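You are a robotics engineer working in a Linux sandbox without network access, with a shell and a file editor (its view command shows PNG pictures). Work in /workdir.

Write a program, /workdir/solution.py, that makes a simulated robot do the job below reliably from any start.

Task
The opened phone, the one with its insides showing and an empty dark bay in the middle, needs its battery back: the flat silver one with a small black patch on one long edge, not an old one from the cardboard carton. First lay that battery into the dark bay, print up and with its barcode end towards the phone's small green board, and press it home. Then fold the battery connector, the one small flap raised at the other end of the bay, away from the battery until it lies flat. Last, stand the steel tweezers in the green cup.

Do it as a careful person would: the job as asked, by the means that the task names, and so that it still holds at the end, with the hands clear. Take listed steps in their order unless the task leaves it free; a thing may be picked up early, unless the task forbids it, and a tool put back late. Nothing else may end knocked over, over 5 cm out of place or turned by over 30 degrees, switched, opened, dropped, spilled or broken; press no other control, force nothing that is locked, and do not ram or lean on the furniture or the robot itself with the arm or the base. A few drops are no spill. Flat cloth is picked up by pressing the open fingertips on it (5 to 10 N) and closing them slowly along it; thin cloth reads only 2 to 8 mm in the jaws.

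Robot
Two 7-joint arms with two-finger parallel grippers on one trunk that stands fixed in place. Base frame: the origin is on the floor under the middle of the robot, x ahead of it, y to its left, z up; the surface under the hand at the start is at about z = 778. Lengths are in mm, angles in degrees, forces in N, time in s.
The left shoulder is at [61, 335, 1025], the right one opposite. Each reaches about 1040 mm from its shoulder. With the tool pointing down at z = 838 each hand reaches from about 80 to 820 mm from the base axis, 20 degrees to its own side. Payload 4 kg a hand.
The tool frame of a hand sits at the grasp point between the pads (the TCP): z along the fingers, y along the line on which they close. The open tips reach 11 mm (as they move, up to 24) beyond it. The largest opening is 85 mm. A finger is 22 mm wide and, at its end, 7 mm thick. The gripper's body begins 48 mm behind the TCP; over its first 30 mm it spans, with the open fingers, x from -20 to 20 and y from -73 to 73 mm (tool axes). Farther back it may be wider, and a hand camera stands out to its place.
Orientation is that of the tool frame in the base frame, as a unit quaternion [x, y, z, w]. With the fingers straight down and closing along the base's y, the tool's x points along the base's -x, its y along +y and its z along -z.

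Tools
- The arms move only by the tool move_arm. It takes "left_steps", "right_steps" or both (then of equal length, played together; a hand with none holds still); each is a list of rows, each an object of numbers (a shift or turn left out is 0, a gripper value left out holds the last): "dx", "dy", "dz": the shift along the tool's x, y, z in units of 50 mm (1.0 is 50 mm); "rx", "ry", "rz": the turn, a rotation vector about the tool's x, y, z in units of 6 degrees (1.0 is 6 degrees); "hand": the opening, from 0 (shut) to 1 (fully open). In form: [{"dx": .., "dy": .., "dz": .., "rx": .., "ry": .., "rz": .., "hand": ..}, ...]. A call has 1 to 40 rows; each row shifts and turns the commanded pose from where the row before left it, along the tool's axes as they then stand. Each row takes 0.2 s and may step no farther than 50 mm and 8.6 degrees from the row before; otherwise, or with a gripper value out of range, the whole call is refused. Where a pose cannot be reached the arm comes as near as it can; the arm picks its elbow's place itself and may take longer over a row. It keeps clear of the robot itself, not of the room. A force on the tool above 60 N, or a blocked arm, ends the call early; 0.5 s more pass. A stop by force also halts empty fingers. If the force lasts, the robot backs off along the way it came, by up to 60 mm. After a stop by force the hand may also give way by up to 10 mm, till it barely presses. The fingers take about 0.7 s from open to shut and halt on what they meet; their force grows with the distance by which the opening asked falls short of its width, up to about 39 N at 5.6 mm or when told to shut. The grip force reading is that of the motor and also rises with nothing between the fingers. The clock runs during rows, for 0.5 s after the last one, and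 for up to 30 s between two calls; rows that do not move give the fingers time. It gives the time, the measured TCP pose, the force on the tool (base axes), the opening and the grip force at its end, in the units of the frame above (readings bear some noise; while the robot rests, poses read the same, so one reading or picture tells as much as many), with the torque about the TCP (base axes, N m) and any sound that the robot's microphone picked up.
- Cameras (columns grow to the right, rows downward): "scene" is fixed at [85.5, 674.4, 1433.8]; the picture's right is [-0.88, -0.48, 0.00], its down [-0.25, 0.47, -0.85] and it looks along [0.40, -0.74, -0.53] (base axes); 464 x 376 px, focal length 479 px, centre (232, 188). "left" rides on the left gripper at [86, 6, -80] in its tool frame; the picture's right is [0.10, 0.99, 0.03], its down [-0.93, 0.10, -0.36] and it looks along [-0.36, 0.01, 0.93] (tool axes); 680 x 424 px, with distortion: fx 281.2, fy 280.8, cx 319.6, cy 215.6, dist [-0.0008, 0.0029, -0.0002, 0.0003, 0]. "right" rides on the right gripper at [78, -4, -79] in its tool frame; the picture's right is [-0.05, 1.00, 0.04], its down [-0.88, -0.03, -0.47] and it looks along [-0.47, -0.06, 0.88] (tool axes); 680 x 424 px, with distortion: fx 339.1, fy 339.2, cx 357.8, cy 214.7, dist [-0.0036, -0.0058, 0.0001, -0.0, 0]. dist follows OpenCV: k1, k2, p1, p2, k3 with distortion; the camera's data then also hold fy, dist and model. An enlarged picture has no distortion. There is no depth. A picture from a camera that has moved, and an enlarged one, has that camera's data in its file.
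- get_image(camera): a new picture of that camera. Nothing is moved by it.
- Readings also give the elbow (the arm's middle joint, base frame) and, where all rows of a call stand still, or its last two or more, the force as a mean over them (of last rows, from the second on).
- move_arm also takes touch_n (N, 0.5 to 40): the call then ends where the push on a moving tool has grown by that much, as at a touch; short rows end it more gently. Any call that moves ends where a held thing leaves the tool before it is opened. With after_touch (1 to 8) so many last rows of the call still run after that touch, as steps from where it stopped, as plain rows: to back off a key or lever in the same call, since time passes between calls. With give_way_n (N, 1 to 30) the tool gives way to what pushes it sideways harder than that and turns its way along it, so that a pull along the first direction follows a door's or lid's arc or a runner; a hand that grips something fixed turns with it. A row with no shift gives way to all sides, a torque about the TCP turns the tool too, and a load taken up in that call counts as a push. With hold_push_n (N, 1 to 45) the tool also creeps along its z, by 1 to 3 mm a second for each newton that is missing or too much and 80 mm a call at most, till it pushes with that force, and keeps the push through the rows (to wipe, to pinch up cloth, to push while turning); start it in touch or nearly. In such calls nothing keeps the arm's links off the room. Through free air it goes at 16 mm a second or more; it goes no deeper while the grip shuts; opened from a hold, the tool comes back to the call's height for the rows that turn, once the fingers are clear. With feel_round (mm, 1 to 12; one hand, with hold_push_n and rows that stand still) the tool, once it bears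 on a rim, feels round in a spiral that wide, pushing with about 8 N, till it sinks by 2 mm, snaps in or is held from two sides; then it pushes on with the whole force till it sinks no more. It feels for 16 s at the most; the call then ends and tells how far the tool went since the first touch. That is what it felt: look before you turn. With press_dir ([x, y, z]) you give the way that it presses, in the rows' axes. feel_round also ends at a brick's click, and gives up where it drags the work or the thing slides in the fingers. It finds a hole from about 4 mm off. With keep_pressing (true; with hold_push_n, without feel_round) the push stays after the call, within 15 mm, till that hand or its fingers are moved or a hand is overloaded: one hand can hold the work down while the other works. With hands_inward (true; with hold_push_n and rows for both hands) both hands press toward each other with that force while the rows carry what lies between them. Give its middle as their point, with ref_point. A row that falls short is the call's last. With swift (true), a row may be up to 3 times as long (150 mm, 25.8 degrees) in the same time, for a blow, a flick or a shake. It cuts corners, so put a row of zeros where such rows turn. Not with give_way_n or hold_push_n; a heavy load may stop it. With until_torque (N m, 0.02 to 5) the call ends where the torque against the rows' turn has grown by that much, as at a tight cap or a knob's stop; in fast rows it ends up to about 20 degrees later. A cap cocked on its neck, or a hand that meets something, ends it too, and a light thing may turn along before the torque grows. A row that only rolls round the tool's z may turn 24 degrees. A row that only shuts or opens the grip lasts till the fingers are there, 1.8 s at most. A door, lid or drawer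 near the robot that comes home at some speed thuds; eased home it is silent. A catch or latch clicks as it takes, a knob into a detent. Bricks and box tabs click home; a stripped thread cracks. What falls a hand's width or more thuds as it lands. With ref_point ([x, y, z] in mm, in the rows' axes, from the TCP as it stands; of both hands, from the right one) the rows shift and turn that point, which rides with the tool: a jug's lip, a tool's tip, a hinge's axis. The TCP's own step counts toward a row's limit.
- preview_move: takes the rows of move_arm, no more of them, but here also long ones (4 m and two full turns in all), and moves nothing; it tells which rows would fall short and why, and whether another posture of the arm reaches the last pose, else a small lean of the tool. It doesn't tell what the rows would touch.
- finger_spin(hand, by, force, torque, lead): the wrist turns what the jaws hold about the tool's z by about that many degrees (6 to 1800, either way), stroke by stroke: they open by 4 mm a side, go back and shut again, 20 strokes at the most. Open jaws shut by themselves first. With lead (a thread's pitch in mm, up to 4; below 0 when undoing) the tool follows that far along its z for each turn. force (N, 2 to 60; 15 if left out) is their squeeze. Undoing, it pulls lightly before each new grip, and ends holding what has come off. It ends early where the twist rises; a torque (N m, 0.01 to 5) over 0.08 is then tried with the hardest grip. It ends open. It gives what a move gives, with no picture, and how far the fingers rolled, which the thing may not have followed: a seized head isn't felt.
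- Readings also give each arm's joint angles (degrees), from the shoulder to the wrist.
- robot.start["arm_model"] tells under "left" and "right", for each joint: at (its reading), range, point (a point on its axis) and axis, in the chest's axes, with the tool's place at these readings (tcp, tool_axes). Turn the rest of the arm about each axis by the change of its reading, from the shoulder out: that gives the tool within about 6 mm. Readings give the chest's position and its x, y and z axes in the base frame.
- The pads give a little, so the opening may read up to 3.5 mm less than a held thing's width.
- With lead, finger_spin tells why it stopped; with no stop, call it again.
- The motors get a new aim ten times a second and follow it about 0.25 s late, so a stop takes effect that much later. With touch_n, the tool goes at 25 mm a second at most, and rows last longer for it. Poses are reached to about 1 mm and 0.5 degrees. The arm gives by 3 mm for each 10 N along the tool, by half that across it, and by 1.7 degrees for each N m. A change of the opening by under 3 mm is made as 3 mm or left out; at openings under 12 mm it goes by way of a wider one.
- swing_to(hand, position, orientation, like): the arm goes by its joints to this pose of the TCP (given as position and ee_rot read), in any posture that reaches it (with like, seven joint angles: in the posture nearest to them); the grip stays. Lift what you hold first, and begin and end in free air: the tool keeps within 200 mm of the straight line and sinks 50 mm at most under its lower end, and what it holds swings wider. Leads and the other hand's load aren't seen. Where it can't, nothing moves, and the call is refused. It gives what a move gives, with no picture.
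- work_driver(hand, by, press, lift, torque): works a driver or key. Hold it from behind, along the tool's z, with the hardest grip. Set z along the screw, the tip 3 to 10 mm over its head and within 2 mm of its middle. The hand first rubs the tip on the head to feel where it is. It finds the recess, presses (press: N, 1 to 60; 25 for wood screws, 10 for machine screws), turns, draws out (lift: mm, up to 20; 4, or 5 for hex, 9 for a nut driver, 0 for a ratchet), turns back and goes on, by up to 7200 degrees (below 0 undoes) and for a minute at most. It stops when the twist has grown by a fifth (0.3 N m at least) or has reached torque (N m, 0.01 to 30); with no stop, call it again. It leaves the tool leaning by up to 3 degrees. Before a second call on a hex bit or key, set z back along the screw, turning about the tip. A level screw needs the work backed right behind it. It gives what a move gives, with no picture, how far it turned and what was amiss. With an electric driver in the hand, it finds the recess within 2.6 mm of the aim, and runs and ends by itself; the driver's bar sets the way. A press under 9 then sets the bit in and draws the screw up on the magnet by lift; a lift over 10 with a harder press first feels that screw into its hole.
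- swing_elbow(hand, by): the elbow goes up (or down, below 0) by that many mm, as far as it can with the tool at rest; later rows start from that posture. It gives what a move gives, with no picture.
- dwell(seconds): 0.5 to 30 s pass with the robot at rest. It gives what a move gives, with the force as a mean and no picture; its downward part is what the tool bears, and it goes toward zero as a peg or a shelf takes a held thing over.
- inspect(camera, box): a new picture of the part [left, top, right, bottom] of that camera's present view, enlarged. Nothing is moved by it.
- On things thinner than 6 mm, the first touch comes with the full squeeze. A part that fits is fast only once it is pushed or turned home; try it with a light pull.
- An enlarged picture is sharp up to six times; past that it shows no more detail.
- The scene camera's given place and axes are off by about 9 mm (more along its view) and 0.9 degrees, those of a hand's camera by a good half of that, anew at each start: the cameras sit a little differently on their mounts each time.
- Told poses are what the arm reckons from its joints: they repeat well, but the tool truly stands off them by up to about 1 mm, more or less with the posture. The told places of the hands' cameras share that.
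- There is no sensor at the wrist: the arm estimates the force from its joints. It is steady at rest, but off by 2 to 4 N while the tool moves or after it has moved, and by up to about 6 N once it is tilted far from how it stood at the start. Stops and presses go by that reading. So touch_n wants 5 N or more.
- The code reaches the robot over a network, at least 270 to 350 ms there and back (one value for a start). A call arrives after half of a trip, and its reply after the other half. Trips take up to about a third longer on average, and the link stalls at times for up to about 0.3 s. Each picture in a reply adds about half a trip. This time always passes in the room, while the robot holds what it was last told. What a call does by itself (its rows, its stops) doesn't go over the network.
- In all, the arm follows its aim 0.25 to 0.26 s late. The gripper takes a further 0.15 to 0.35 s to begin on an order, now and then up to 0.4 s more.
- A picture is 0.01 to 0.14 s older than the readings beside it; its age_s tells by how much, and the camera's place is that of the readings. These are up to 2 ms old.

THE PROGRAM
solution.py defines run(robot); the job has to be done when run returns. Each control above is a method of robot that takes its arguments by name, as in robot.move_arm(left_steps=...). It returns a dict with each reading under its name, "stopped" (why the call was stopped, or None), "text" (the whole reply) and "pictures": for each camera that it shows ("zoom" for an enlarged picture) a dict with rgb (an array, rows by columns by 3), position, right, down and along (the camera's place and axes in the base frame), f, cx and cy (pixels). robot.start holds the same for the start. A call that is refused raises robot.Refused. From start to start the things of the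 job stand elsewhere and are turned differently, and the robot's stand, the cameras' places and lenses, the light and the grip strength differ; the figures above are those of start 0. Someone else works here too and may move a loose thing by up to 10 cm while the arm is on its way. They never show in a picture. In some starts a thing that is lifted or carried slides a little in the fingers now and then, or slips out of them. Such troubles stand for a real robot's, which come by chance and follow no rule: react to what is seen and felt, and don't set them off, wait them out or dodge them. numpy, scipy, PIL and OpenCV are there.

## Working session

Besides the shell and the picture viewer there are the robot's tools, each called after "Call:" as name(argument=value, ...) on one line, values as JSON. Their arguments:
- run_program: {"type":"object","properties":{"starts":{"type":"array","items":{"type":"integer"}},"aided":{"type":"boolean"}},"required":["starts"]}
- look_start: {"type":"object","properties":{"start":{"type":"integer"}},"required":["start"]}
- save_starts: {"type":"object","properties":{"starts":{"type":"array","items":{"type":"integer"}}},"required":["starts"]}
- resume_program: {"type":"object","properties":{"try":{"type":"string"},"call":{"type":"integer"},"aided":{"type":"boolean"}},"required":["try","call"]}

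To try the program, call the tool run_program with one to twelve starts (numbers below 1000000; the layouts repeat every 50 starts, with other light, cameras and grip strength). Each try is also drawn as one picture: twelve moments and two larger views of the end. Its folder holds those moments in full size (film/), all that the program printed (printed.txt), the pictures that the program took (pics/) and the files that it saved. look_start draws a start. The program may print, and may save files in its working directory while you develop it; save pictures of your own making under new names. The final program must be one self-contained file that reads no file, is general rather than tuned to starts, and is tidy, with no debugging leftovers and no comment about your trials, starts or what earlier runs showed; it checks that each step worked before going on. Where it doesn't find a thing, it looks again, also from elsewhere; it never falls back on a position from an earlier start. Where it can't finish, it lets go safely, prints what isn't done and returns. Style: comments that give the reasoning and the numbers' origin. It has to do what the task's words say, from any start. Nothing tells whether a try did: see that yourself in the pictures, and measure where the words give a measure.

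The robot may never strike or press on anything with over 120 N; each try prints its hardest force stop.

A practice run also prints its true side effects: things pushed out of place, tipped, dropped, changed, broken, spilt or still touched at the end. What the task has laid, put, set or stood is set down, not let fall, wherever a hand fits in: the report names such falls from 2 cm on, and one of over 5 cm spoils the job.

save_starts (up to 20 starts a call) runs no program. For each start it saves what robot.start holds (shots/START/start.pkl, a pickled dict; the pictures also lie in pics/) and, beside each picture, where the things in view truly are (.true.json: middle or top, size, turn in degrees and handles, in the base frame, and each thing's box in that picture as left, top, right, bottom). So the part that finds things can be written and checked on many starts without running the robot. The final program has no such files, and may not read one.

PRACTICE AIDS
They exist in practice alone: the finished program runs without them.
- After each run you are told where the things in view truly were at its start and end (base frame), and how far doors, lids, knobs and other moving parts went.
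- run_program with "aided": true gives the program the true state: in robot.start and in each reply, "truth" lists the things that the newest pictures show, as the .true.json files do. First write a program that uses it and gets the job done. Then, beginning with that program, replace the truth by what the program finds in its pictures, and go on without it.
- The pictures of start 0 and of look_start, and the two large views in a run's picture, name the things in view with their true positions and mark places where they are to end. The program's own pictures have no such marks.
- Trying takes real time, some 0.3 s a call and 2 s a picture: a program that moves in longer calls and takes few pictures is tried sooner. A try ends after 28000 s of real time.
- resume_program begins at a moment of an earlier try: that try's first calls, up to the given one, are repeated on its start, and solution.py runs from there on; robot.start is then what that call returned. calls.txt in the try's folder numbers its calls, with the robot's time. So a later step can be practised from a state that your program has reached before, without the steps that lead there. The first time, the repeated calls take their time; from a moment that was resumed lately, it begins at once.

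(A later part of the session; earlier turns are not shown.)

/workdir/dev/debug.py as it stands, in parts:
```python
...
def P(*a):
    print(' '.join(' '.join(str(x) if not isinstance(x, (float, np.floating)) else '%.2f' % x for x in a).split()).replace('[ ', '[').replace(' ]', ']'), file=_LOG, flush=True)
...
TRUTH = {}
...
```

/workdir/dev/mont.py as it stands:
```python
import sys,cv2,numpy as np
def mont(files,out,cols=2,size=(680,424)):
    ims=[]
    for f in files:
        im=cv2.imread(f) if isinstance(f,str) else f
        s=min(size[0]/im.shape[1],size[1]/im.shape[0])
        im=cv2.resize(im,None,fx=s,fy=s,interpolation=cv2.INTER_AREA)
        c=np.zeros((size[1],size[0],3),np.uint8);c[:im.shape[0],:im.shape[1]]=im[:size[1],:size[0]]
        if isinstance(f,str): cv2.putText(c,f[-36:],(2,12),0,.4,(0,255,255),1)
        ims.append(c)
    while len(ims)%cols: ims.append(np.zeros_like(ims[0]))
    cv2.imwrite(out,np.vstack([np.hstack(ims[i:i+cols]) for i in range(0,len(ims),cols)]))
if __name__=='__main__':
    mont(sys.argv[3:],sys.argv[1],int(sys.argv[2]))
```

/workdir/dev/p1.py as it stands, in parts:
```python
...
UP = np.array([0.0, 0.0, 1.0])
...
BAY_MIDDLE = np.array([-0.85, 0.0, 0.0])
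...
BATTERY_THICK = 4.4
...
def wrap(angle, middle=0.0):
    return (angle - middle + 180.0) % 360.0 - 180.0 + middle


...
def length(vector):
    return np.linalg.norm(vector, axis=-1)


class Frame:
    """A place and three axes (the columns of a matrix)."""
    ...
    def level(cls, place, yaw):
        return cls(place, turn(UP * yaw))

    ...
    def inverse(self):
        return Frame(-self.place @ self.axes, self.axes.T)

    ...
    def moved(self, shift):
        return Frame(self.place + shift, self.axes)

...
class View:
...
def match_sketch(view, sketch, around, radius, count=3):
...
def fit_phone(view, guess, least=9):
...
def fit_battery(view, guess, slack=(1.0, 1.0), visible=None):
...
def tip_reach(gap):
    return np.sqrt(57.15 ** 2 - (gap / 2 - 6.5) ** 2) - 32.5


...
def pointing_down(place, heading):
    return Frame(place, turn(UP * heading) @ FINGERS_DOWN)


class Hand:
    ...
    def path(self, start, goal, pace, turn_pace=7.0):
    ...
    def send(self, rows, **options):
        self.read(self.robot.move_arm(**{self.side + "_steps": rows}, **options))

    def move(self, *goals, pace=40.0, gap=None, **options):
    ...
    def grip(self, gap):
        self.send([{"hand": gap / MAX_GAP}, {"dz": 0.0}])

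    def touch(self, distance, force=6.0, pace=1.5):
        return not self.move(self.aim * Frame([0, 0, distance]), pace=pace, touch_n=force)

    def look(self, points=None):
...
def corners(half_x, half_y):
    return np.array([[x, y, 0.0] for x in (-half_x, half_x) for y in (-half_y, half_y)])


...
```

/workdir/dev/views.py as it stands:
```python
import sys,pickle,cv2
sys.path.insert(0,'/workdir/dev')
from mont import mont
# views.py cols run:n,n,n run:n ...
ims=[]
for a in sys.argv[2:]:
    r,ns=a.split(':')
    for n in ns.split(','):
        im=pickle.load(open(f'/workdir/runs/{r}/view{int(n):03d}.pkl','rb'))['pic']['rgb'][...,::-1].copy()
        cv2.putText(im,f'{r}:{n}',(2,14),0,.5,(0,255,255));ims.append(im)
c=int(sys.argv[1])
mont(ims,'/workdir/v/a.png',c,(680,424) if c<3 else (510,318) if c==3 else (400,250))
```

Call:
run_program(starts=[0], aided=true)

```text
start 0: the program ran to its end; ended at 32 s after 18 calls; force stops 0; side effects: none; picture: runs/007_start0/film.png
truly, at the start (base frame, mm): opened phone middle [419.0, 134.0, 784.0], turned -87.0 degrees; battery connector middle [440.0, 156.0, 792.0], turned to 96.0 degrees (shut 0.0, open 100.0); steel tweezers middle [470.0, -31.0, 786.0], turned 18.0 degrees; green cup middle [833.0, -25.0, 813.0], turned -143.0 degrees; soldering iron middle [380.0, -213.0, 852.0], turned -168.0 degrees; taped camera module middle [383.0, 334.0, 898.0], turned 5.0 degrees; cleaning toothbrush middle [460.0, -119.0, 790.0], turned 4.0 degrees; flat black brush middle [484.0, -154.0, 792.0], turned 26.0 degrees; grey precision screwdriver middle [439.0, -77.0, 790.0], turned -165.0 degrees; pink precision screwdriver middle [466.0, -93.0, 788.0], turned -175.0 degrees; grey screwdriver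 swivel cap middle [491.0, -63.0, 790.0], turned to 0.0 degrees (shut 0.0, open 360.0); scrap circuit board middle [442.0, -166.0, 782.0], turned -85.0 degrees; blue sticker middle [335.0, 333.0, 868.0], turned 5.0 degrees; pink screwdriver swivel cap middle [523.0, -88.0, 789.0], turned to 0.1 degrees (shut 0.0, open 360.0); old battery middle [474.0, -247.0, 807.0], turned 5.0 degrees; metal spudger middle [487.0, -83.0, 782.0], turned -166.0 degrees
truly, at the end (base frame, mm): opened phone middle [419.0, 134.0, 784.0], turned -87.0 degrees; steel tweezers middle [470.0, -31.0, 786.0], turned 18.0 degrees; green cup middle [833.0, -25.0, 813.0], turned -143.0 degrees; thin tape roll middle [629.0, -51.0, 798.0], turned -85.0 degrees; ribbon cable middle [593.0, -14.0, 784.0], turned -88.0 degrees; charging flex cable middle [601.0, -79.0, 785.0], turned -85.0 degrees; black charger middle [594.0, -104.0, 791.0], turned 15.0 degrees; glue tube middle [597.0, -177.0, 820.0], turned 22.0 degrees; clear phone case middle [603.0, 41.0, 788.0], turned -86.0 degrees; phone middle frame middle [564.0, 81.0, 795.0], turned -86.0 degrees; pink screwdriver swivel cap middle [523.0, -88.0, 789.0], turned to 0.1 degrees (shut 0.0, open 360.0); rubber band middle [509.0, -51.0, 782.0], turned -85.0 degrees; grey screwdriver swivel cap middle [491.0, -63.0, 790.0], turned to 0.0 degrees (shut 0.0, open 360.0); lilac cable box middle [614.0, -182.0, 794.0], turned -85.0 degrees; metal spudger middle [487.0, -83.0, 782.0], turned -166.0 degrees; steel tweezers leg middle [472.0, -37.0, 786.0], turned to -0.0 degrees (shut 0.0, open 5.0)
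truly, parts that move: battery connector turns from 0 (shut) to 100 (open) degrees: 96 at the start, 96 to 96 on the way, 96 at the end; grey screwdriver swivel cap turns from 0 (shut) to 360 (open) degrees: 0 at the start, 0 to 0 on the way, 0 at the end; pink screwdriver swivel cap turns from 0 (shut) to 360 (open) degrees: 0.1 at the start, 0.1 to 0.1 on the way, 0.1 at the end; steel tweezers leg turns from 0 (shut) to 5 (open) degrees: -0 at the start, -0 to -0 on the way, -0 at the end
```

```bash
cd /workdir; cut -c1-200 runs/007_start0/log.txt; ns=$(ls runs/007_start0/view*.pkl | sed 's/.*view//; s/.pkl//' | paste -sd,); python3 dev/views.py 3 007_start0:$ns 006_start16:23,28,31
```

```text
#3 r t5 [619.5, -40.3, 1000.1] F [0.0, 0.0, 0.2] g 30.00 0.00 j [20 51 -24 39 18 93 145]
#4 l t12 [619.9, 40.2, 949.1] F [1.6, 0.2, 2.1] g 85.10 0.10 j [0 56 1 82 -80 80 137]
#5 r t13 [619.6, -39.7, 1040.2] F [0.8, 0.2, -0.4] g 30.00 0.20 j [22 51 -23 30 18 100 147]
#8 r t18 [619.6, -40.2, 1040.2] F [0.4, 1.9, -0.2] g 30.00 0.10 j [25 50 -10 30 8 100 60]
#12 r t21 [619.6, -40.2, 1040.0] F [0.3, 1.9, -0.1] g 0.00 28.80 j [25 50 -10 30 8 100 60]
#14 l t24 [619.5, 200.9, 1079.4] F [0.9, -1.4, -0.2] g 85.10 0.10 j [-15 47 5 72 -71 99 124]
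#15 r t27 [619.8, -39.7, 999.7] F [1.2, -0.2, 2.6] g 0.00 29.50 j [20 51 -25 40 19 92 144]
#17 r t31 [619.5, -39.8, 1000.0] F [1.0, 1.6, 1.6] g 60.70 0.10 j [24 49 -10 39 7 92 60]
```

View /workdir/v/a.png

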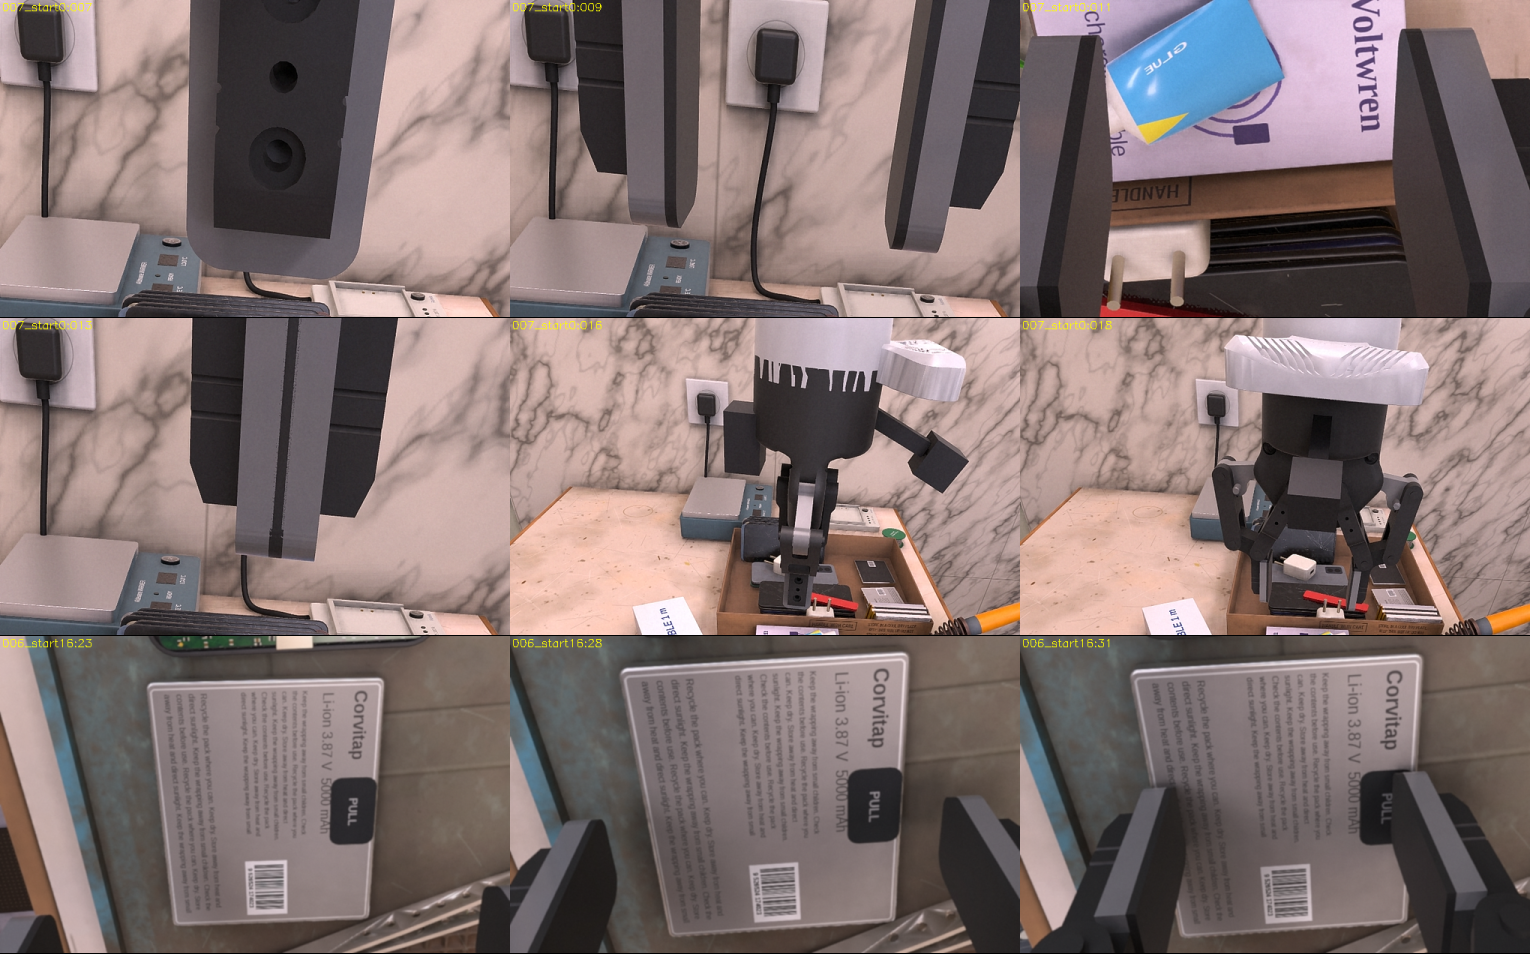

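```bash
cd /workdir
cat > dev/e4.py <<'E'

def run(robot):
    h=Hand(robot,'right');h.mount_error=np.array([-4.25,1.39,0.48,0.25,-0.46,-0.23]);h.look();h.mount_error[:3]+=h.mount.axes.T@[0,0,3.65]
    top=786.76;bat=Frame.level([450.9,14.4,787],-91.8)
    for depth,ask in [(3.8,60),(3.8,58),(3.8,55),(2.8,60.5),(2.8,59),(2.8,57),(2.,60.5),(2,59),(1.5,60.5)]:
        P('====',depth,ask)
        h.move(pointing_down([*bat.place[:2],top+tip_reach(61)+3],bat.yaw+180),gap=66)
        h.move(pointing_down([*bat.place[:2],top+tip_reach(61)-depth],bat.yaw+180),pace=2)
        P('depth',top+tip_reach(61)-h.pose.place[2])
        h.grip(ask)
        h.move(h.aim.moved(UP*6),pace=3)
        b=fit_battery(h.look(bat(corners(48,38))),bat.moved(UP*3),(5,5))
        if b: P('held',h.pose.inverse()*b)
        h.move(h.aim.moved(-UP*5.5),pace=3)
        h.grip(66)
        h.move(h.aim.moved(UP*6),pace=3)
E
cat dev/p1.py dev/e4.py dev/debug.py > solution.py; sed -n 27,30p runs/006_start16/calls.txt
```

```text
27 47.3 s move_arm
28 47.5 s inspect
29 48.9 s move_arm
30 50.7 s move_arm
```

Call:
resume_program(try="runs/006_start16", call=27, aided=true)

```text
start 16: the program ran to its end; ended at 147 s after 74 calls; force stops 0; side effects: the hand isn't clear of battery; picture: runs/008_start16/film.png
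truly, at the start (base frame, mm): opened phone middle [460.0, 141.0, 786.0], turned -91.0 degrees; battery connector middle [483.0, 160.0, 795.0], turned to 96.0 degrees (shut 0.0, open 100.0); steel tweezers middle [500.0, -23.0, 788.0], turned 18.0 degrees; green cup middle [913.0, -165.0, 815.0], turned 20.0 degrees; taped camera module middle [439.0, 343.0, 900.0], turned 1.0 degrees; soldering iron middle [396.0, -203.0, 854.0], turned -172.0 degrees; blue sticker middle [391.0, 345.0, 870.0], turned 1.0 degrees; lens sticker strip middle [487.0, 347.0, 864.0], turned 1.0 degrees; green display box middle [541.0, 414.0, 894.0], turned -88.0 degrees; carded battery middle [525.0, 490.0, 945.0], turned -65.0 degrees; phone volume key middle [423.0, 186.0, 788.0], slid to -0.0 (shut 0.0, open 1.0); pry card middle [438.0, 245.0, 784.0], turned -9.0 degrees; main board middle [461.0, 190.0, 788.0], turned -89.0 degrees; display connector middle [453.0, 167.0, 788.0], turned to -0.0 degrees (shut 0.0, open 100.0); soldering iron stand middle [431.0, -197.0, 821.0], turned -91.0 degrees; shield cover middle [407.0, -170.0, 781.0], turned -89.0 degrees
truly, at the end (base frame, mm): opened phone middle [460.0, 141.0, 786.0], turned -91.0 degrees; steel tweezers middle [500.0, -23.0, 788.0], turned 18.0 degrees; green cup middle [913.0, -165.0, 815.0], turned 20.0 degrees; phone battery middle [450.0, 14.0, 785.0], turned -92.0 degrees; steel tweezers leg middle [501.0, -30.0, 788.0], turned to -0.0 degrees (shut 0.0, open 5.0); grey precision screwdriver middle [464.0, -71.0, 792.0], turned -169.0 degrees; tiny screw middle [540.0, 33.0, 786.0], turned -70.0 degrees; tiny screw middle [539.0, 43.0, 786.0], turned -99.0 degrees; tiny screw middle [542.0, 38.0, 786.0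], turned -16.0 degrees; tiny screw middle [542.0, 45.0, 786.0], turned 63.0 degrees; tiny screw middle [537.0, 60.0, 786.0], turned -131.0 degrees; grey screwdriver swivel cap middle [517.0, -61.0, 792.0], turned to 0.0 degrees (shut 0.0, open 360.0); tiny screw middle [547.0, 39.0, 786.0], turned 102.0 degrees; tiny screw middle [542.0, 54.0, 786.0], turned -60.0 degrees; tiny screw middle [531.0, 75.0, 786.0], turned -7.0 degrees; tiny screw middle [546.0, 49.0, 786.0], turned 1.0 degrees
truly, parts that move: battery connector turns from 0 (shut) to 100 (open) degrees: 96 at the start, 96 to 96 on the way, 96 at the end; phone volume key slides from 0 (shut) to 1 (open) mm: -0 at the start, -0 to -0 on the way, -0 at the end; display connector turns from 0 (shut) to 100 (open) degrees: -0 at the start, -0 to -0 on the way, -0 at the end; steel tweezers leg turns from 0 (shut) to 5 (open) degrees: -0 at the start, -0 to -0 on the way, -0 at the end; grey screwdriver swivel cap turns from 0 (shut) to 360 (open) degrees: 0 at the start, 0 to 0 on the way, 0 at the end; pink screwdriver swivel cap turns from 0 (shut) to 360 (open) degrees: 0.1 at the start, 0.1 to 0.1 on the way, 0.1 at the end
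```

```bash
cd /workdir; cat runs/008_start16/log.txt | sed 's/ j \[[^]]*\]//' | grep -A2 -E "^depth|====|held" | grep -v "^--" | awk '/====|depth|held/{print; k=/depth/?2:0; next} k>0{print;k--}'
```

```text
==== 3.80 60
depth 3.43
#5 r t54 [450.8, 13.9, 803.1] F [0.9, 0.3, 1.1] g 61.90 18.70
#6 r t56 [450.6, 14.1, 808.4] F [0.6, 0.9, 0.4] g 61.90 18.10
held <0.48 0.12 16.14 y-179.93 t0.19>
==== 3.80 58
depth 3.93
#13 r t65 [451.0, 14.7, 802.4] F [1.7, 1.8, 1.0] g 61.90 18.90
#14 r t66 [451.1, 14.8, 808.8] F [-1.0, 1.7, -2.0] g 61.90 19.20
held <-0.14 0.48 15.76 y-179.97 t0.19>
==== 3.80 55
depth 4.23
#21 r t76 [450.7, 14.6, 802.3] F [-0.3, -0.1, -0.3] g 61.90 38.60
#22 r t78 [450.4, 14.0, 808.6] F [0.3, 0.0, 0.3] g 61.90 38.70
held <0.19 0.08 15.29 y179.93 t0.17>
==== 2.80 60.50
depth 2.23
#29 r t87 [450.7, 14.4, 804.2] F [0.6, -0.8, 3.5] g 61.20 0.50
#30 r t88 [451.1, 14.1, 809.6] F [1.7, -0.5, -0.5] g 61.20 0.20
held <0.54 -0.28 22.65 y179.93 t0.17>
==== 2.80 59
depth 3.13
#37 r t98 [450.5, 13.9, 803.2] F [0.7, -1.2, 1.3] g 61.90 18.70
#38 r t99 [450.8, 14.2, 809.9] F [0.7, -1.0, -0.8] g 61.90 18.90
held <0.47 0.29 16.45 y179.92 t0.21>
==== 2.80 57
depth 2.63
#45 r t109 [451.3, 14.8, 806.6] F [0.1, -1.4, 6.0] g 57.20 0.90
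#46 r t110 [451.1, 14.4, 809.2] F [-0.3, -0.3, 0.7] g 57.20 0.00
held <0.00 0.13 22.12 y179.73 t0.26>
==== 2.00 60.50
depth 1.63
#53 r t120 [451.2, 14.6, 805.4] F [0.2, -1.3, 1.9] g 60.50 0.70
#54 r t121 [451.1, 14.2, 809.9] F [0.8, -0.4, 0.3] g 60.50 0.00
held <0.48 -0.24 22.94 y179.76 t0.28>
==== 2 59
depth 2.73
#61 r t131 [451.5, 14.5, 805.8] F [1.1, -0.1, 5.8] g 59.60 0.60
#62 r t132 [450.9, 14.3, 809.9] F [0.4, -0.1, -0.4] g 59.20 0.00
held <0.43 -0.84 22.99 y179.81 t0.26>
==== 1.50 60.50
depth 1.83
#69 r t141 [451.0, 14.4, 805.5] F [0.2, -0.2, 3.7] g 60.80 0.60
#70 r t143 [450.5, 13.9, 809.8] F [1.4, -0.5, -0.6] g 60.50 0.10
held <0.93 -0.41 22.88 y179.85 t0.33>
```

```bash
cd /workdir
cat > dev/e5.py <<'E'

def run(robot):
    h=Hand(robot,'right');h.mount_error=np.array([-4.25,1.39,0.48,0.25,-0.46,-0.23]);h.look();h.mount_error[:3]+=h.mount.axes.T@[0,0,3.65]
    top=786.76;bat=Frame.level([450.9,14.4,787],-91.8);phone=Frame.level([460.35,119.96,788.18],-90.62);rim=807.5
    h.move(pointing_down([*bat.place[:2],top+tip_reach(61)-3.9],bat.yaw+180),pace=2,gap=67)
    h.grip(59);h.grip(54);P('depth',top+tip_reach(h.gap)-h.pose.place[2])
    bat=fit_battery(h.look(bat(corners(43,35))),bat);P(fit_battery.info[0])
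    held=h.pose.inverse()*bat;P('held',held)
    h.move(h.aim.moved(UP*18),pace=6)
    goal=phone*Frame(BAY_MIDDLE+UP*(BATTERY_THICK+12))
    h.move(Frame(h.aim.place,(goal*held.inverse()).axes),goal*held.inverse(),pace=15)
    for up in (12,1.5,1.5,1.5):
        v=h.look(phone(corners(45,38)))
        phone=fit_phone(v,phone,5) or phone
        bat=fit_battery(v,h.pose*held) or h.pose*held;held=h.pose.inverse()*bat;P(fit_battery.info[0],'held',held,'rel',phone.inverse()*bat)
        goal=phone*Frame(BAY_MIDDLE+UP*(BATTERY_THICK+1.5))
        h.move(goal*bat.inverse()*h.aim,pace=4)
    h.touch(10,pace=.7);P('below rim',rim-h.pose.place[2])
    v=h.look(phone(corners(45,38)))
    phone=fit_phone(v,phone,5) or phone
    bat=fit_battery(v,h.pose*held) or h.pose*held;P(fit_battery.info[0],'rel',phone.inverse()*bat)
    h.grip(68)
    h.move(h.aim.moved(UP*30),pace=10)
    v=h.look(phone(corners(55,38)))
    phone=fit_phone(v,phone,5) or phone
    bat=fit_battery(v,bat.moved(-2*UP),(3,3)) or bat;P(fit_battery.info[0],'rel',phone.inverse()*bat)
    P(TRUTH.get('phone battery'))
    h.move(pointing_down(phone(BAY_MIDDLE)+UP*(tip_reach(0)+8),phone.yaw+180),gap=0,pace=6)
    h.touch(14);P('top',h.pose.place[2]-tip_reach(0)-phone.place[2])
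    for f in (10,20,30,45):
        h.send([{'dz':0.}]*8,hold_push_n=f);P('top',h.pose.place[2]-tip_reach(0)-phone.place[2])
    h.aim=h.pose
    h.move(h.aim.moved(UP*30),pace=10);P(h.aim);h.grip(85)
    v=h.look(phone(corners(55,38)))
    phone=fit_phone(v,phone,5) or phone
    bat=fit_battery(v,bat,(3,3)) or bat;P(fit_battery.info[0],'rel',phone.inverse()*bat)
    P(TRUTH.get('phone battery'));P('mount',h.mount_error)
E
cat dev/p1.py dev/e5.py dev/debug.py > solution.py
```

```text
(no output)
```

Call:
resume_program(try="runs/006_start16", call=27, aided=true)

```text
start 16: the program ran to its end; ended at 92 s after 30 calls; force stops 0; side effects: the hand isn't clear of battery; picture: runs/009_start16/film.png
truly, at the start (base frame, mm): opened phone middle [460.0, 141.0, 786.0], turned -91.0 degrees; battery connector middle [483.0, 160.0, 795.0], turned to 96.0 degrees (shut 0.0, open 100.0); steel tweezers middle [500.0, -23.0, 788.0], turned 18.0 degrees; green cup middle [913.0, -165.0, 815.0], turned 20.0 degrees; taped camera module middle [439.0, 343.0, 900.0], turned 1.0 degrees; soldering iron middle [396.0, -203.0, 854.0], turned -172.0 degrees; blue sticker middle [391.0, 345.0, 870.0], turned 1.0 degrees; lens sticker strip middle [487.0, 347.0, 864.0], turned 1.0 degrees; green display box middle [541.0, 414.0, 894.0], turned -88.0 degrees; carded battery middle [525.0, 490.0, 945.0], turned -65.0 degrees; phone volume key middle [423.0, 186.0, 788.0], slid to -0.0 (shut 0.0, open 1.0); pry card middle [438.0, 245.0, 784.0], turned -9.0 degrees; main board middle [461.0, 190.0, 788.0], turned -89.0 degrees; display connector middle [453.0, 167.0, 788.0], turned to -0.0 degrees (shut 0.0, open 100.0); soldering iron stand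 middle [431.0, -197.0, 821.0], turned -91.0 degrees; shield cover middle [407.0, -170.0, 781.0], turned -89.0 degrees
truly, at the end (base frame, mm): opened phone middle [462.0, 143.0, 786.0], turned -91.0 degrees; battery connector middle [484.0, 163.0, 795.0], turned to 94.2 degrees (shut 0.0, open 100.0); steel tweezers middle [500.0, -23.0, 788.0], turned 18.0 degrees; green cup middle [913.0, -165.0, 815.0], turned 20.0 degrees; phone battery middle [462.0, 123.0, 788.0], turned -91.0 degrees; display connector middle [454.0, 169.0, 788.0], turned to -0.0 degrees (shut 0.0, open 100.0); phone power key middle [425.0, 162.0, 788.0], slid to -0.0 (shut 0.0, open 1.0); main board middle [463.0, 192.0, 788.0], turned -89.0 degrees; phone volume key middle [425.0, 188.0, 788.0], slid to -0.0 (shut 0.0, open 1.0); silicone repair mat middle [543.0, 76.0, 783.0], turned -89.0 degrees; phone back cover middle [561.0, 110.0, 785.0], turned -90.0 degrees; sim tray middle [560.0, 98.0, 786.0], turned -74.0 degrees; board cover middle [556.0, 156.0, 786.0], turned -90.0 degrees; pry card middle [438.0, 245.0, 784.0], turned -9.0 degrees; phone middle frame middle [601.0, 78.0, 797.0], turned -90.0 degrees; steel tweezers leg middle [502.0, -29.0, 788.0], turned to -0.0 degrees (shut 0.0, open 5.0)
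truly, parts that move: battery connector turns from 0 (shut) to 100 (open) degrees: 96 at the start, 94.2 to 96 on the way, 94.2 at the end; phone volume key slides from 0 (shut) to 1 (open) mm: -0 at the start, -0 to -0 on the way, -0 at the end; display connector turns from 0 (shut) to 100 (open) degrees: -0 at the start, -0 to -0 on the way, -0 at the end; steel tweezers leg turns from 0 (shut) to 5 (open) degrees: -0 at the start, -0 to -0 on the way, -0 at the end; grey screwdriver swivel cap turns from 0 (shut) to 360 (open) degrees: 0 at the start, 0 to 0 on the way, 0 at the end; phone power key slides from 0 (shut) to 1 (open) mm: -0 at the start, -0 to -0 on the way, -0 at the end
```

```bash
cd /workdir; cat > dev/lg <<'E'
#!/bin/bash
sed 's/ j \[[^]]*\]//; s/ ([0-9.]*s)$//; s/np.float[0-9]*(\([-0-9.]\{1,4\}\)[0-9]*)/\1/g' /workdir/runs/$1/log.txt | cut -c1-${2:-210}
E
chmod +x dev/lg; dev/lg 009_start16 | grep -v "^fit_"
```

```text
#3 r t51 [451.0, 14.7, 802.1] F [1.4, -0.7, 0.5] g 67.10 0.10
#4 r t52 [450.8, 14.7, 802.3] F [1.6, -0.8, 1.3] g 61.90 18.20
#5 r t54 [450.6, 14.6, 802.4] F [1.7, -0.6, 0.7] g 61.90 38.90
depth 3.52
0.95
held <-0.40 0.11 15.25 y-179.60 t0.16>
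#7 r t56 [450.7, 14.5, 820.5] F [0.1, -0.7, -0.9] g 61.90 38.40
#8 r t59 [459.6, 121.4, 819.8] F [1.1, 0.3, -0.9] g 61.90 38.50
0.66 held <-0.43 0.20 15.42 y-179.56 t0.14> rel <-1.02 -0.59 16.20 y0.10 t0.25>
#10 r t61 [460.2, 121.4, 809.5] F [1.2, 0.5, -1.0] g 61.90 39.00
0.93 held <-0.55 0.07 15.01 y-179.56 t0.27> rel <-0.90 -0.01 6.15 y0.11 t0.04>
#12 r t63 [460.3, 121.5, 809.4] F [1.4, 0.4, -1.3] g 61.90 38.30
0.93 held <-0.59 -0.02 15.27 y-179.59 t0.15> rel <-1.00 0.08 5.83 y0.12 t0.05>
#14 r t65 [460.3, 121.5, 809.3] F [1.2, 0.7, -1.3] g 61.90 38.50
0.93 held <-0.58 -0.01 15.17 y-179.56 t0.13> rel <-1.01 0.08 5.83 y0.10 t0.03>
#16 r t66 [460.3, 121.5, 809.1] F [1.3, 0.4, -1.5] g 61.90 37.50
#17 r t69 [459.9, 121.2, 807.7] F [0.7, 0.2, -1.0] g 61.90 38.60 stopped in row 10 (right hand): TOUCH's li
below rim -0.20
0.93 rel <-0.72 -0.27 3.97 y-0.34 t0.10>
#19 r t71 [460.0, 121.2, 807.7] F [0.8, -0.1, -1.4] g 68.00 0.00
#20 r t73 [460.7, 121.1, 837.7] F [-0.2, -0.2, 1.5] g 68.00 0.00
0.92 rel <-0.72 -0.26 1.81 y0.10 t0.05>
{'name': 'phone battery', 'centre': [460.0, 120.0, 788.0], 'size': [79.0, 62.0, 4.0], 'yaw': -91.0, 'tilt': 0, 'foot_top_z': [786.0, 790.0]}
#22 r t75 [459.8, 121.6, 821.2] F [2.0, 0.0, -0.5] g 0.00 31.80
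#23 r t78 [459.8, 121.7, 814.4] F [-0.2, -1.3, 0.3] g 0.00 30.50 heard: snap stopped in row 8 (right hand): TOUCH's lin
top 1.62
#24 r t80 [459.9, 121.9, 814.3] F [-2.5, -3.8, 9.3] g 0.00 29.90
top 1.52
#25 r t83 [460.2, 122.2, 814.2] F [-4.5, -7.2, 20.7] g 0.00 29.80
top 1.42
#26 r t85 [460.7, 122.8, 814.1] F [-6.8, -8.4, 29.6] g 0.00 29.80
top 1.32
#27 r t87 [461.3, 123.5, 813.9] F [-9.4, -12.3, 44.3] g 0.00 30.30
top 1.12
#28 r t89 [460.2, 122.3, 814.3] F [2.6, 0.8, 2.5] g 0.00 32.20
<460.20 122.30 814.30 y89.51 t0.26>
#29 r t91 [459.6, 121.7, 813.1] F [0.0, -0.6, -0.2] g 85.10 0.10
0.95 rel <-0.98 -0.02 1.80 y0.17 t0.10>
{'name': 'phone battery', 'centre': [462.0, 123.0, 788.0], 'size': [79.0, 62.0, 4.0], 'yaw': -91.0, 'tilt': 0, 'foot_top_z': [786.0, 791.0]}
mount [-4.42 -0.11 3.8 0.25 -0.46 -0.23]
```

```bash
cd /workdir
cat > dev/e6.py <<'E'

def run(robot):
    h=Hand(robot,'right');h.mount_error=np.array([-4.42,-0.11,3.8,0.25,-0.46,-0.23]);h.look()
    phone=Frame.level([461.8,122,788.18],-90.62)
    h.move(h.aim.moved(UP*30))
    h.move(pointing_down(phone([-20,0,60]),phone.yaw+270))
    phone=fit_phone(h.look(phone(corners(55,38))),phone,6)
    h.look(phone(corners(15,15)+[-44,22,4]))
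    for x,y in ((25,15),(25,-15),(-25,-15),(-25,15)):
        h.move(pointing_down(phone([x,y,5+tip_reach(0)]),phone.yaw+270),gap=0,pace=10)
        h.touch(25,20)
        h.move(h.aim.moved(UP*4))
    for x in (-30,-35,-38,-41,-44,-47,-50):
        h.move(pointing_down(phone([x,22,3.3+tip_reach(0)]),phone.yaw+270),pace=2)
        h.look(phone(corners(15,15)+[-44,22,4]));P(x,TRUTH['battery connector'])
    for f in (6,12,20,30):
        h.touch(25,f);P('top',h.pose.place[2]-tip_reach(0)-phone.place[2])
        h.look(phone(corners(15,15)+[-44,22,4]));P(f,TRUTH['battery connector'])
    h.move(pointing_down(phone([-50,22,60]),phone.yaw+270))
    h.move(pointing_down(phone([-20,0,60]),phone.yaw+270),gap=85,pace=10)
    h.look(phone(corners(15,15)+[-44,22,4]));P(f,TRUTH['battery connector'])
E
cat dev/p1.py dev/e6.py dev/debug.py > solution.py; tail -3 runs/009_start16/calls.txt
```

```text
55 89.0 s move_arm
56 91.2 s move_arm
57 91.5 s inspect
```

Call:
resume_program(try="runs/009_start16", call=56, aided=true)

```text
start 16: the program ran to its end; ended at 156 s after 43 calls; force stops 0; side effects: none; picture: runs/010_start16/film.png
truly, at the start (base frame, mm): opened phone middle [460.0, 141.0, 786.0], turned -91.0 degrees; battery connector middle [483.0, 160.0, 795.0], turned to 96.0 degrees (shut 0.0, open 100.0); steel tweezers middle [500.0, -23.0, 788.0], turned 18.0 degrees; green cup middle [913.0, -165.0, 815.0], turned 20.0 degrees; taped camera module middle [439.0, 343.0, 900.0], turned 1.0 degrees; soldering iron middle [396.0, -203.0, 854.0], turned -172.0 degrees; blue sticker middle [391.0, 345.0, 870.0], turned 1.0 degrees; lens sticker strip middle [487.0, 347.0, 864.0], turned 1.0 degrees; green display box middle [541.0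, 414.0, 894.0], turned -88.0 degrees; carded battery middle [525.0, 490.0, 945.0], turned -65.0 degrees; phone volume key middle [423.0, 186.0, 788.0], slid to -0.0 (shut 0.0, open 1.0); pry card middle [438.0, 245.0, 784.0], turned -9.0 degrees; main board middle [461.0, 190.0, 788.0], turned -89.0 degrees; display connector middle [453.0, 167.0, 788.0], turned to -0.0 degrees (shut 0.0, open 100.0); soldering iron stand middle [431.0, -197.0, 821.0], turned -91.0 degrees; shield cover middle [407.0, -170.0, 781.0], turned -89.0 degrees
truly, at the end (base frame, mm): opened phone middle [462.0, 144.0, 786.0], turned -91.0 degrees; battery connector middle [484.0, 170.0, 788.0], turned to -0.0 degrees (shut 0.0, open 100.0); steel tweezers middle [500.0, -23.0, 788.0], turned 18.0 degrees; green cup middle [913.0, -165.0, 815.0], turned 20.0 degrees; display connector middle [454.0, 170.0, 788.0], turned to -0.0 degrees (shut 0.0, open 100.0); phone power key middle [424.0, 163.0, 788.0], slid to -0.0 (shut 0.0, open 1.0); main board middle [463.0, 195.0, 788.0], turned -89.0 degrees; phone volume key middle [425.0, 190.0, 788.0], slid to -0.0 (shut 0.0, open 1.0); board cover middle [556.0, 156.0, 786.0], turned -90.0 degrees; silicone repair mat middle [543.0, 76.0, 783.0], turned -89.0 degrees; phone back cover middle [561.0, 110.0, 785.0], turned -90.0 degrees; pry card middle [438.0, 245.0, 784.0], turned -9.0 degrees; sim tray middle [560.0, 98.0, 786.0], turned -74.0 degrees; phone battery middle [445.0, 14.0, 785.0], turned -92.0 degrees; phone middle frame middle [601.0, 78.0, 797.0], turned -90.0 degrees; wooden-handled pry stick middle [581.0, 262.0, 787.0], turned -1.0 degrees
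truly, parts that move: battery connector turns from 0 (shut) to 100 (open) degrees: 96 at the start, -0 to 96 on the way, -0 at the end; phone volume key slides from 0 (shut) to 1 (open) mm: -0 at the start, -0 to -0 on the way, -0 at the end; display connector turns from 0 (shut) to 100 (open) degrees: -0 at the start, -0 to -0 on the way, -0 at the end; steel tweezers leg turns from 0 (shut) to 5 (open) degrees: -0 at the start, -0 to -0 on the way, -0 at the end; grey screwdriver swivel cap turns from 0 (shut) to 360 (open) degrees: 0 at the start, 0 to 0 on the way, 0 at the end; phone power key slides from 0 (shut) to 1 (open) mm: -0 at the start, -0 to -0 on the way, -0 at the end
```

```bash
cd /workdir; dev/lg 010_start16 | sed "s/'name.*'handles'//; s/'moves.*'pivot'//; s/, 'shut.*//"; python3 dev/views.py 4 010_start16:6,20,22,24,26,28,32,43
```

```text
#3 r t94 [460.3, 122.4, 839.1] F [0.4, -1.7, -0.1] g 85.10 0.00
#4 r t98 [461.1, 142.1, 847.9] F [0.3, -2.2, 0.0] g 85.10 0.10
fit_phone view5 <461.80 122.00 788.18 y-90.62 t0.00> -> <460.48 121.51 788.47 y-91.15 t0.00>
#7 r t101 [474.5, 96.5, 818.5] F [0.3, -0.7, -0.4] g 0.00 30.10
#8 r t105 [474.7, 96.4, 810.1] F [0.2, -1.5, 1.0] g 0.00 29.10 stopped in row 15 (right hand): TOUCH's li
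#9 r t106 [474.4, 96.3, 813.6] F [1.2, -0.9, 0.2] g 0.00 29.60
#10 r t108 [444.2, 96.8, 817.8] F [1.0, -0.2, -0.3] g 0.00 29.90
#11 r t111 [444.8, 97.0, 810.1] F [0.3, -1.9, 2.7] g 0.00 30.20 stopped in row 13 (right hand): TOUCH's li
#12 r t112 [444.7, 96.6, 813.8] F [2.0, -1.4, 0.7] g 0.00 29.80
#13 r t114 [444.9, 146.2, 816.5] F [0.9, -1.6, -0.4] g 0.00 29.80
#14 r t118 [445.4, 146.3, 810.2] F [0.8, -0.7, 1.6] g 0.00 29.80 stopped in row 14 (right hand): TOUCH's li
#15 r t119 [445.4, 146.4, 813.3] F [0.0, 0.1, 0.5] g 0.00 29.90
#16 r t121 [475.8, 146.0, 817.0] F [0.2, -1.5, 0.0] g 0.00 29.70
#17 r t125 [476.0, 146.3, 810.1] F [0.1, -1.2, -0.2] g 0.00 29.60 stopped in row 16 (right hand): TOUCH's li
#18 r t126 [475.6, 146.0, 813.5] F [0.7, -0.2, 1.2] g 0.00 29.90
#19 r t128 [482.9, 151.0, 815.4] F [-0.5, -1.0, 0.6] g 0.00 29.80
-30 {: [[484.0, 163.0, 796.0]], : [484.0, 163.0, 789.0], 'now': 96.0
#21 r t130 [482.3, 155.7, 815.9] F [0.7, -0.9, 0.5] g 0.00 29.80
-35 {: [[484.0, 163.0, 796.0]], : [484.0, 163.0, 789.0], 'now': 96.0
#23 r t132 [482.9, 158.6, 814.8] F [0.5, -0.8, 0.1] g 0.00 29.90
-38 {: [[484.0, 169.0, 794.0]], : [484.0, 163.0, 789.0], 'now': 45.8
#25 r t134 [482.3, 161.5, 815.6] F [1.0, -1.5, -0.7] g 0.00 30.20
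-41 {: [[484.0, 169.0, 794.0]], : [484.0, 163.0, 789.0], 'now': 45.3
#27 r t136 [482.8, 164.7, 815.1] F [0.9, -0.7, 0.2] g 0.00 30.10
-44 {: [[484.0, 171.0, 790.0]], : [484.0, 163.0, 789.0], 'now': 13.7
#29 r t137 [482.4, 168.2, 815.7] F [0.5, -1.2, -0.4] g 0.00 29.70
-47 {: [[484.0, 171.0, 790.0]], : [484.0, 163.0, 789.0], 'now': 13.7
#31 r t139 [482.8, 170.5, 815.5] F [0.0, -0.7, -0.2] g 0.00 29.80
-50 {: [[484.0, 171.0, 790.0]], : [484.0, 163.0, 789.0], 'now': 13.7
#33 r t142 [483.1, 170.9, 813.0] F [0.0, -1.1, 1.1] g 0.00 29.70 heard: click stopped in row 5 (right hand): TOUCH's lin
top 0.25
6 {: [[484.0, 171.0, 788.0]], : [484.0, 163.0, 789.0], 'now': -0.0
#35 r t144 [483.4, 171.7, 812.7] F [-0.1, -1.5, 0.4] g 0.00 29.80 stopped in row 8 (right hand): TOUCH's lin
top -0.05
12 {: [[484.0, 171.0, 788.0]], : [484.0, 163.0, 789.0], 'now': -0.0
#37 r t148 [483.3, 170.9, 812.9] F [0.4, -1.5, 1.5] g 0.00 30.00 stopped in row 11 (right hand): TOUCH's li
top 0.15
20 {: [[484.0, 171.0, 788.0]], : [484.0, 164.0, 789.0], 'now': -0.0
#39 r t152 [483.4, 171.1, 812.8] F [1.3, -1.5, 1.5] g 0.00 29.90 heard: snap stopped in row 15 (right hand): TOUCH's li
top 0.05
30 {: [[484.0, 171.0, 788.0]], : [484.0, 164.0, 789.0], 'now': -0.0
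#41 r t153 [482.8, 170.7, 848.1] F [-0.2, -1.4, -0.4] g 0.00 29.80
#42 r t155 [460.2, 140.9, 847.8] F [1.2, -1.6, -2.0] g 85.10 0.10
30 {: [[484.0, 171.0, 788.0]], : [484.0, 164.0, 789.0], 'now': -0.0
```

View /workdir/v/a.png

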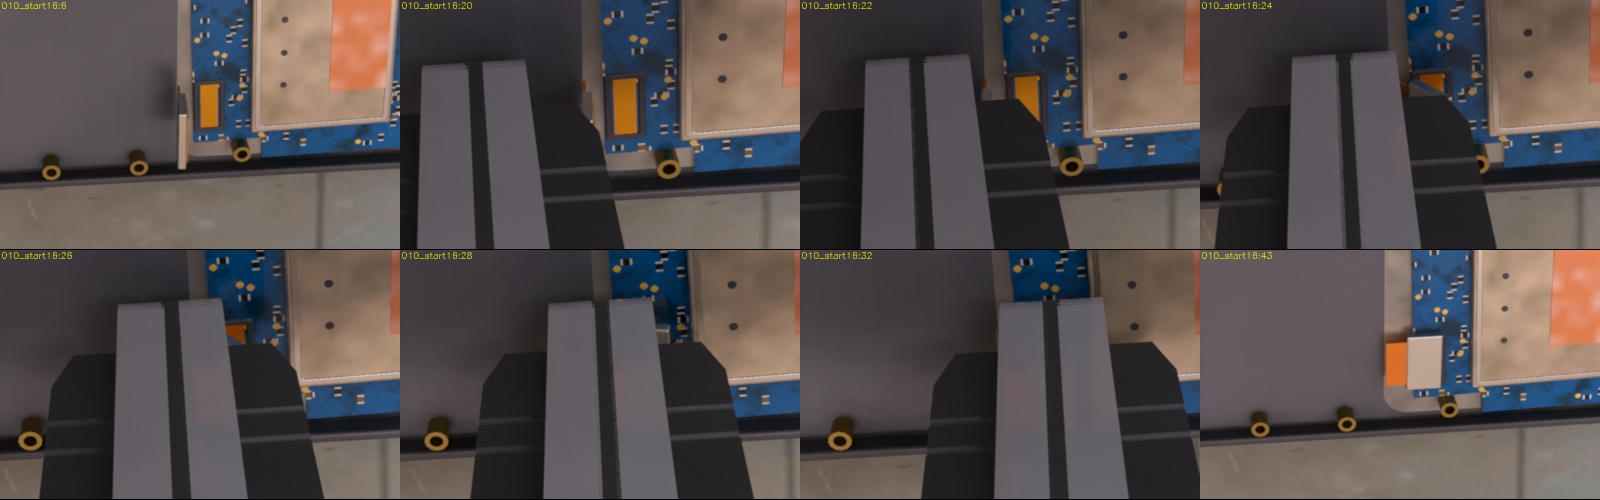

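```bash
cd /workdir
cat > dev/off.py <<'E'
import sys,pickle,json,glob,time
sys.path.insert(0,'/workdir/dev')
import numpy as np,cv2
np.set_printoptions(precision=2,suppress=True,linewidth=180)
def load(M,run,n):
    d=pickle.load(open(f'/workdir/runs/{run}/view{n:03d}.pkl','rb'));v=M.View(d['pic'],d['err']);v.d=d
    v.T={t['name']:t for t in d['truth'] or []};return v
def shot(M,s,c):
    d=pickle.load(open(f'/workdir/shots/{s}/start.pkl','rb'));v=M.View(d['pictures'][c],np.zeros(6))
    v.T={t['name']:t for t in json.load(open(f'/workdir/shots/{s}/pics/000_{c}.true.json'))['things']};return v
def bgr(im): return np.ascontiguousarray(im.clip(0,255).astype(np.uint8)[...,::-1])
E
cat > /tmp/a.py <<'E'
import sys;sys.path.insert(0,'dev')
from off import *
import p1 as M
def mk(wl,hp):
    def shades(rgb):
        r,g,b=np.moveaxis(np.log(rgb+20.0),-1,0)
        l=(r+g+b)/3
        if hp: l=l-cv2.GaussianBlur(l,(0,0),hp)
        return np.stack([wl*l,1.5*(r-b),2.5*(g-(r+b)/2)],-1).astype(np.float32)
    return shades
SK=[((-106, 63, -41, 41), (105,106,100)), ((-101, 59, -36, 36), (50, 50, 50)),
                ((-41, 39, -32, 32), (98, 96, 99)), ((41, 57, -33, 33), (90, 125, 85)),
                ((-98, -42, -32, 32), (80, 110, 145)), ((-74, -52, -14, 28), (185, 170, 150)),((-73,-64,0,20),(220,150,110))]
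vs=[shot(M,s,c) for s in range(0,20) for c in (('right','left')[s%2],)]+[load(M,'006_start16',5),load(M,'006_start4',5),load(M,'006_start16',7)]
for wl,hp in ((0,0),(1,3),(.5,3)):
    M.shades=mk(wl,hp);out=[]
    for v in vs:
        T=v.T['opened phone'];f=M.Frame.level(T['centre'],T['yaw'])
        c=M.match_sketch(v,SK,[440,70,790],260,4)
        ok=[M.length((k.place-f([21,0,0]))[:2])<22 and abs(M.wrap(k.yaw-f.yaw))<8 for _,k in c]
        out.append('%.2f/%.2f'%(max([s for (s,_),o in zip(c,ok) if o]+[0]),max([s for (s,_),o in zip(c,ok) if not o])))
    print(wl,hp,*out)
E
python3 /tmp/a.py
```

```text
0 0 0.44/0.44 0.64/0.50 0.65/0.56 0.52/0.43 0.70/0.58 0.54/0.42 0.67/0.56 0.61/0.44 0.68/0.54 0.66/0.48 0.68/0.56 0.58/0.43 0.66/0.56 0.61/0.45 0.73/0.56 0.63/0.49 0.73/0.60 0.58/0.45 0.68/0.56 0.60/0.49 0.63/0.52 0.47/0.47 0.65/0.51
1 3 0.42/0.43 0.59/0.43 0.61/0.55 0.47/0.40 0.65/0.54 0.53/0.39 0.62/0.53 0.54/0.38 0.62/0.53 0.60/0.41 0.65/0.53 0.55/0.41 0.64/0.53 0.58/0.40 0.71/0.54 0.58/0.45 0.69/0.56 0.52/0.41 0.63/0.56 0.52/0.42 0.57/0.48 0.00/0.43 0.63/0.47
0.5 3 0.43/0.44 0.62/0.48 0.64/0.58 0.50/0.42 0.68/0.57 0.54/0.41 0.66/0.57 0.59/0.42 0.66/0.56 0.64/0.47 0.67/0.55 0.57/0.42 0.66/0.55 0.60/0.43 0.73/0.56 0.61/0.48 0.72/0.59 0.56/0.44 0.66/0.59 0.58/0.47 0.61/0.51 0.45/0.45 0.64/0.50
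```

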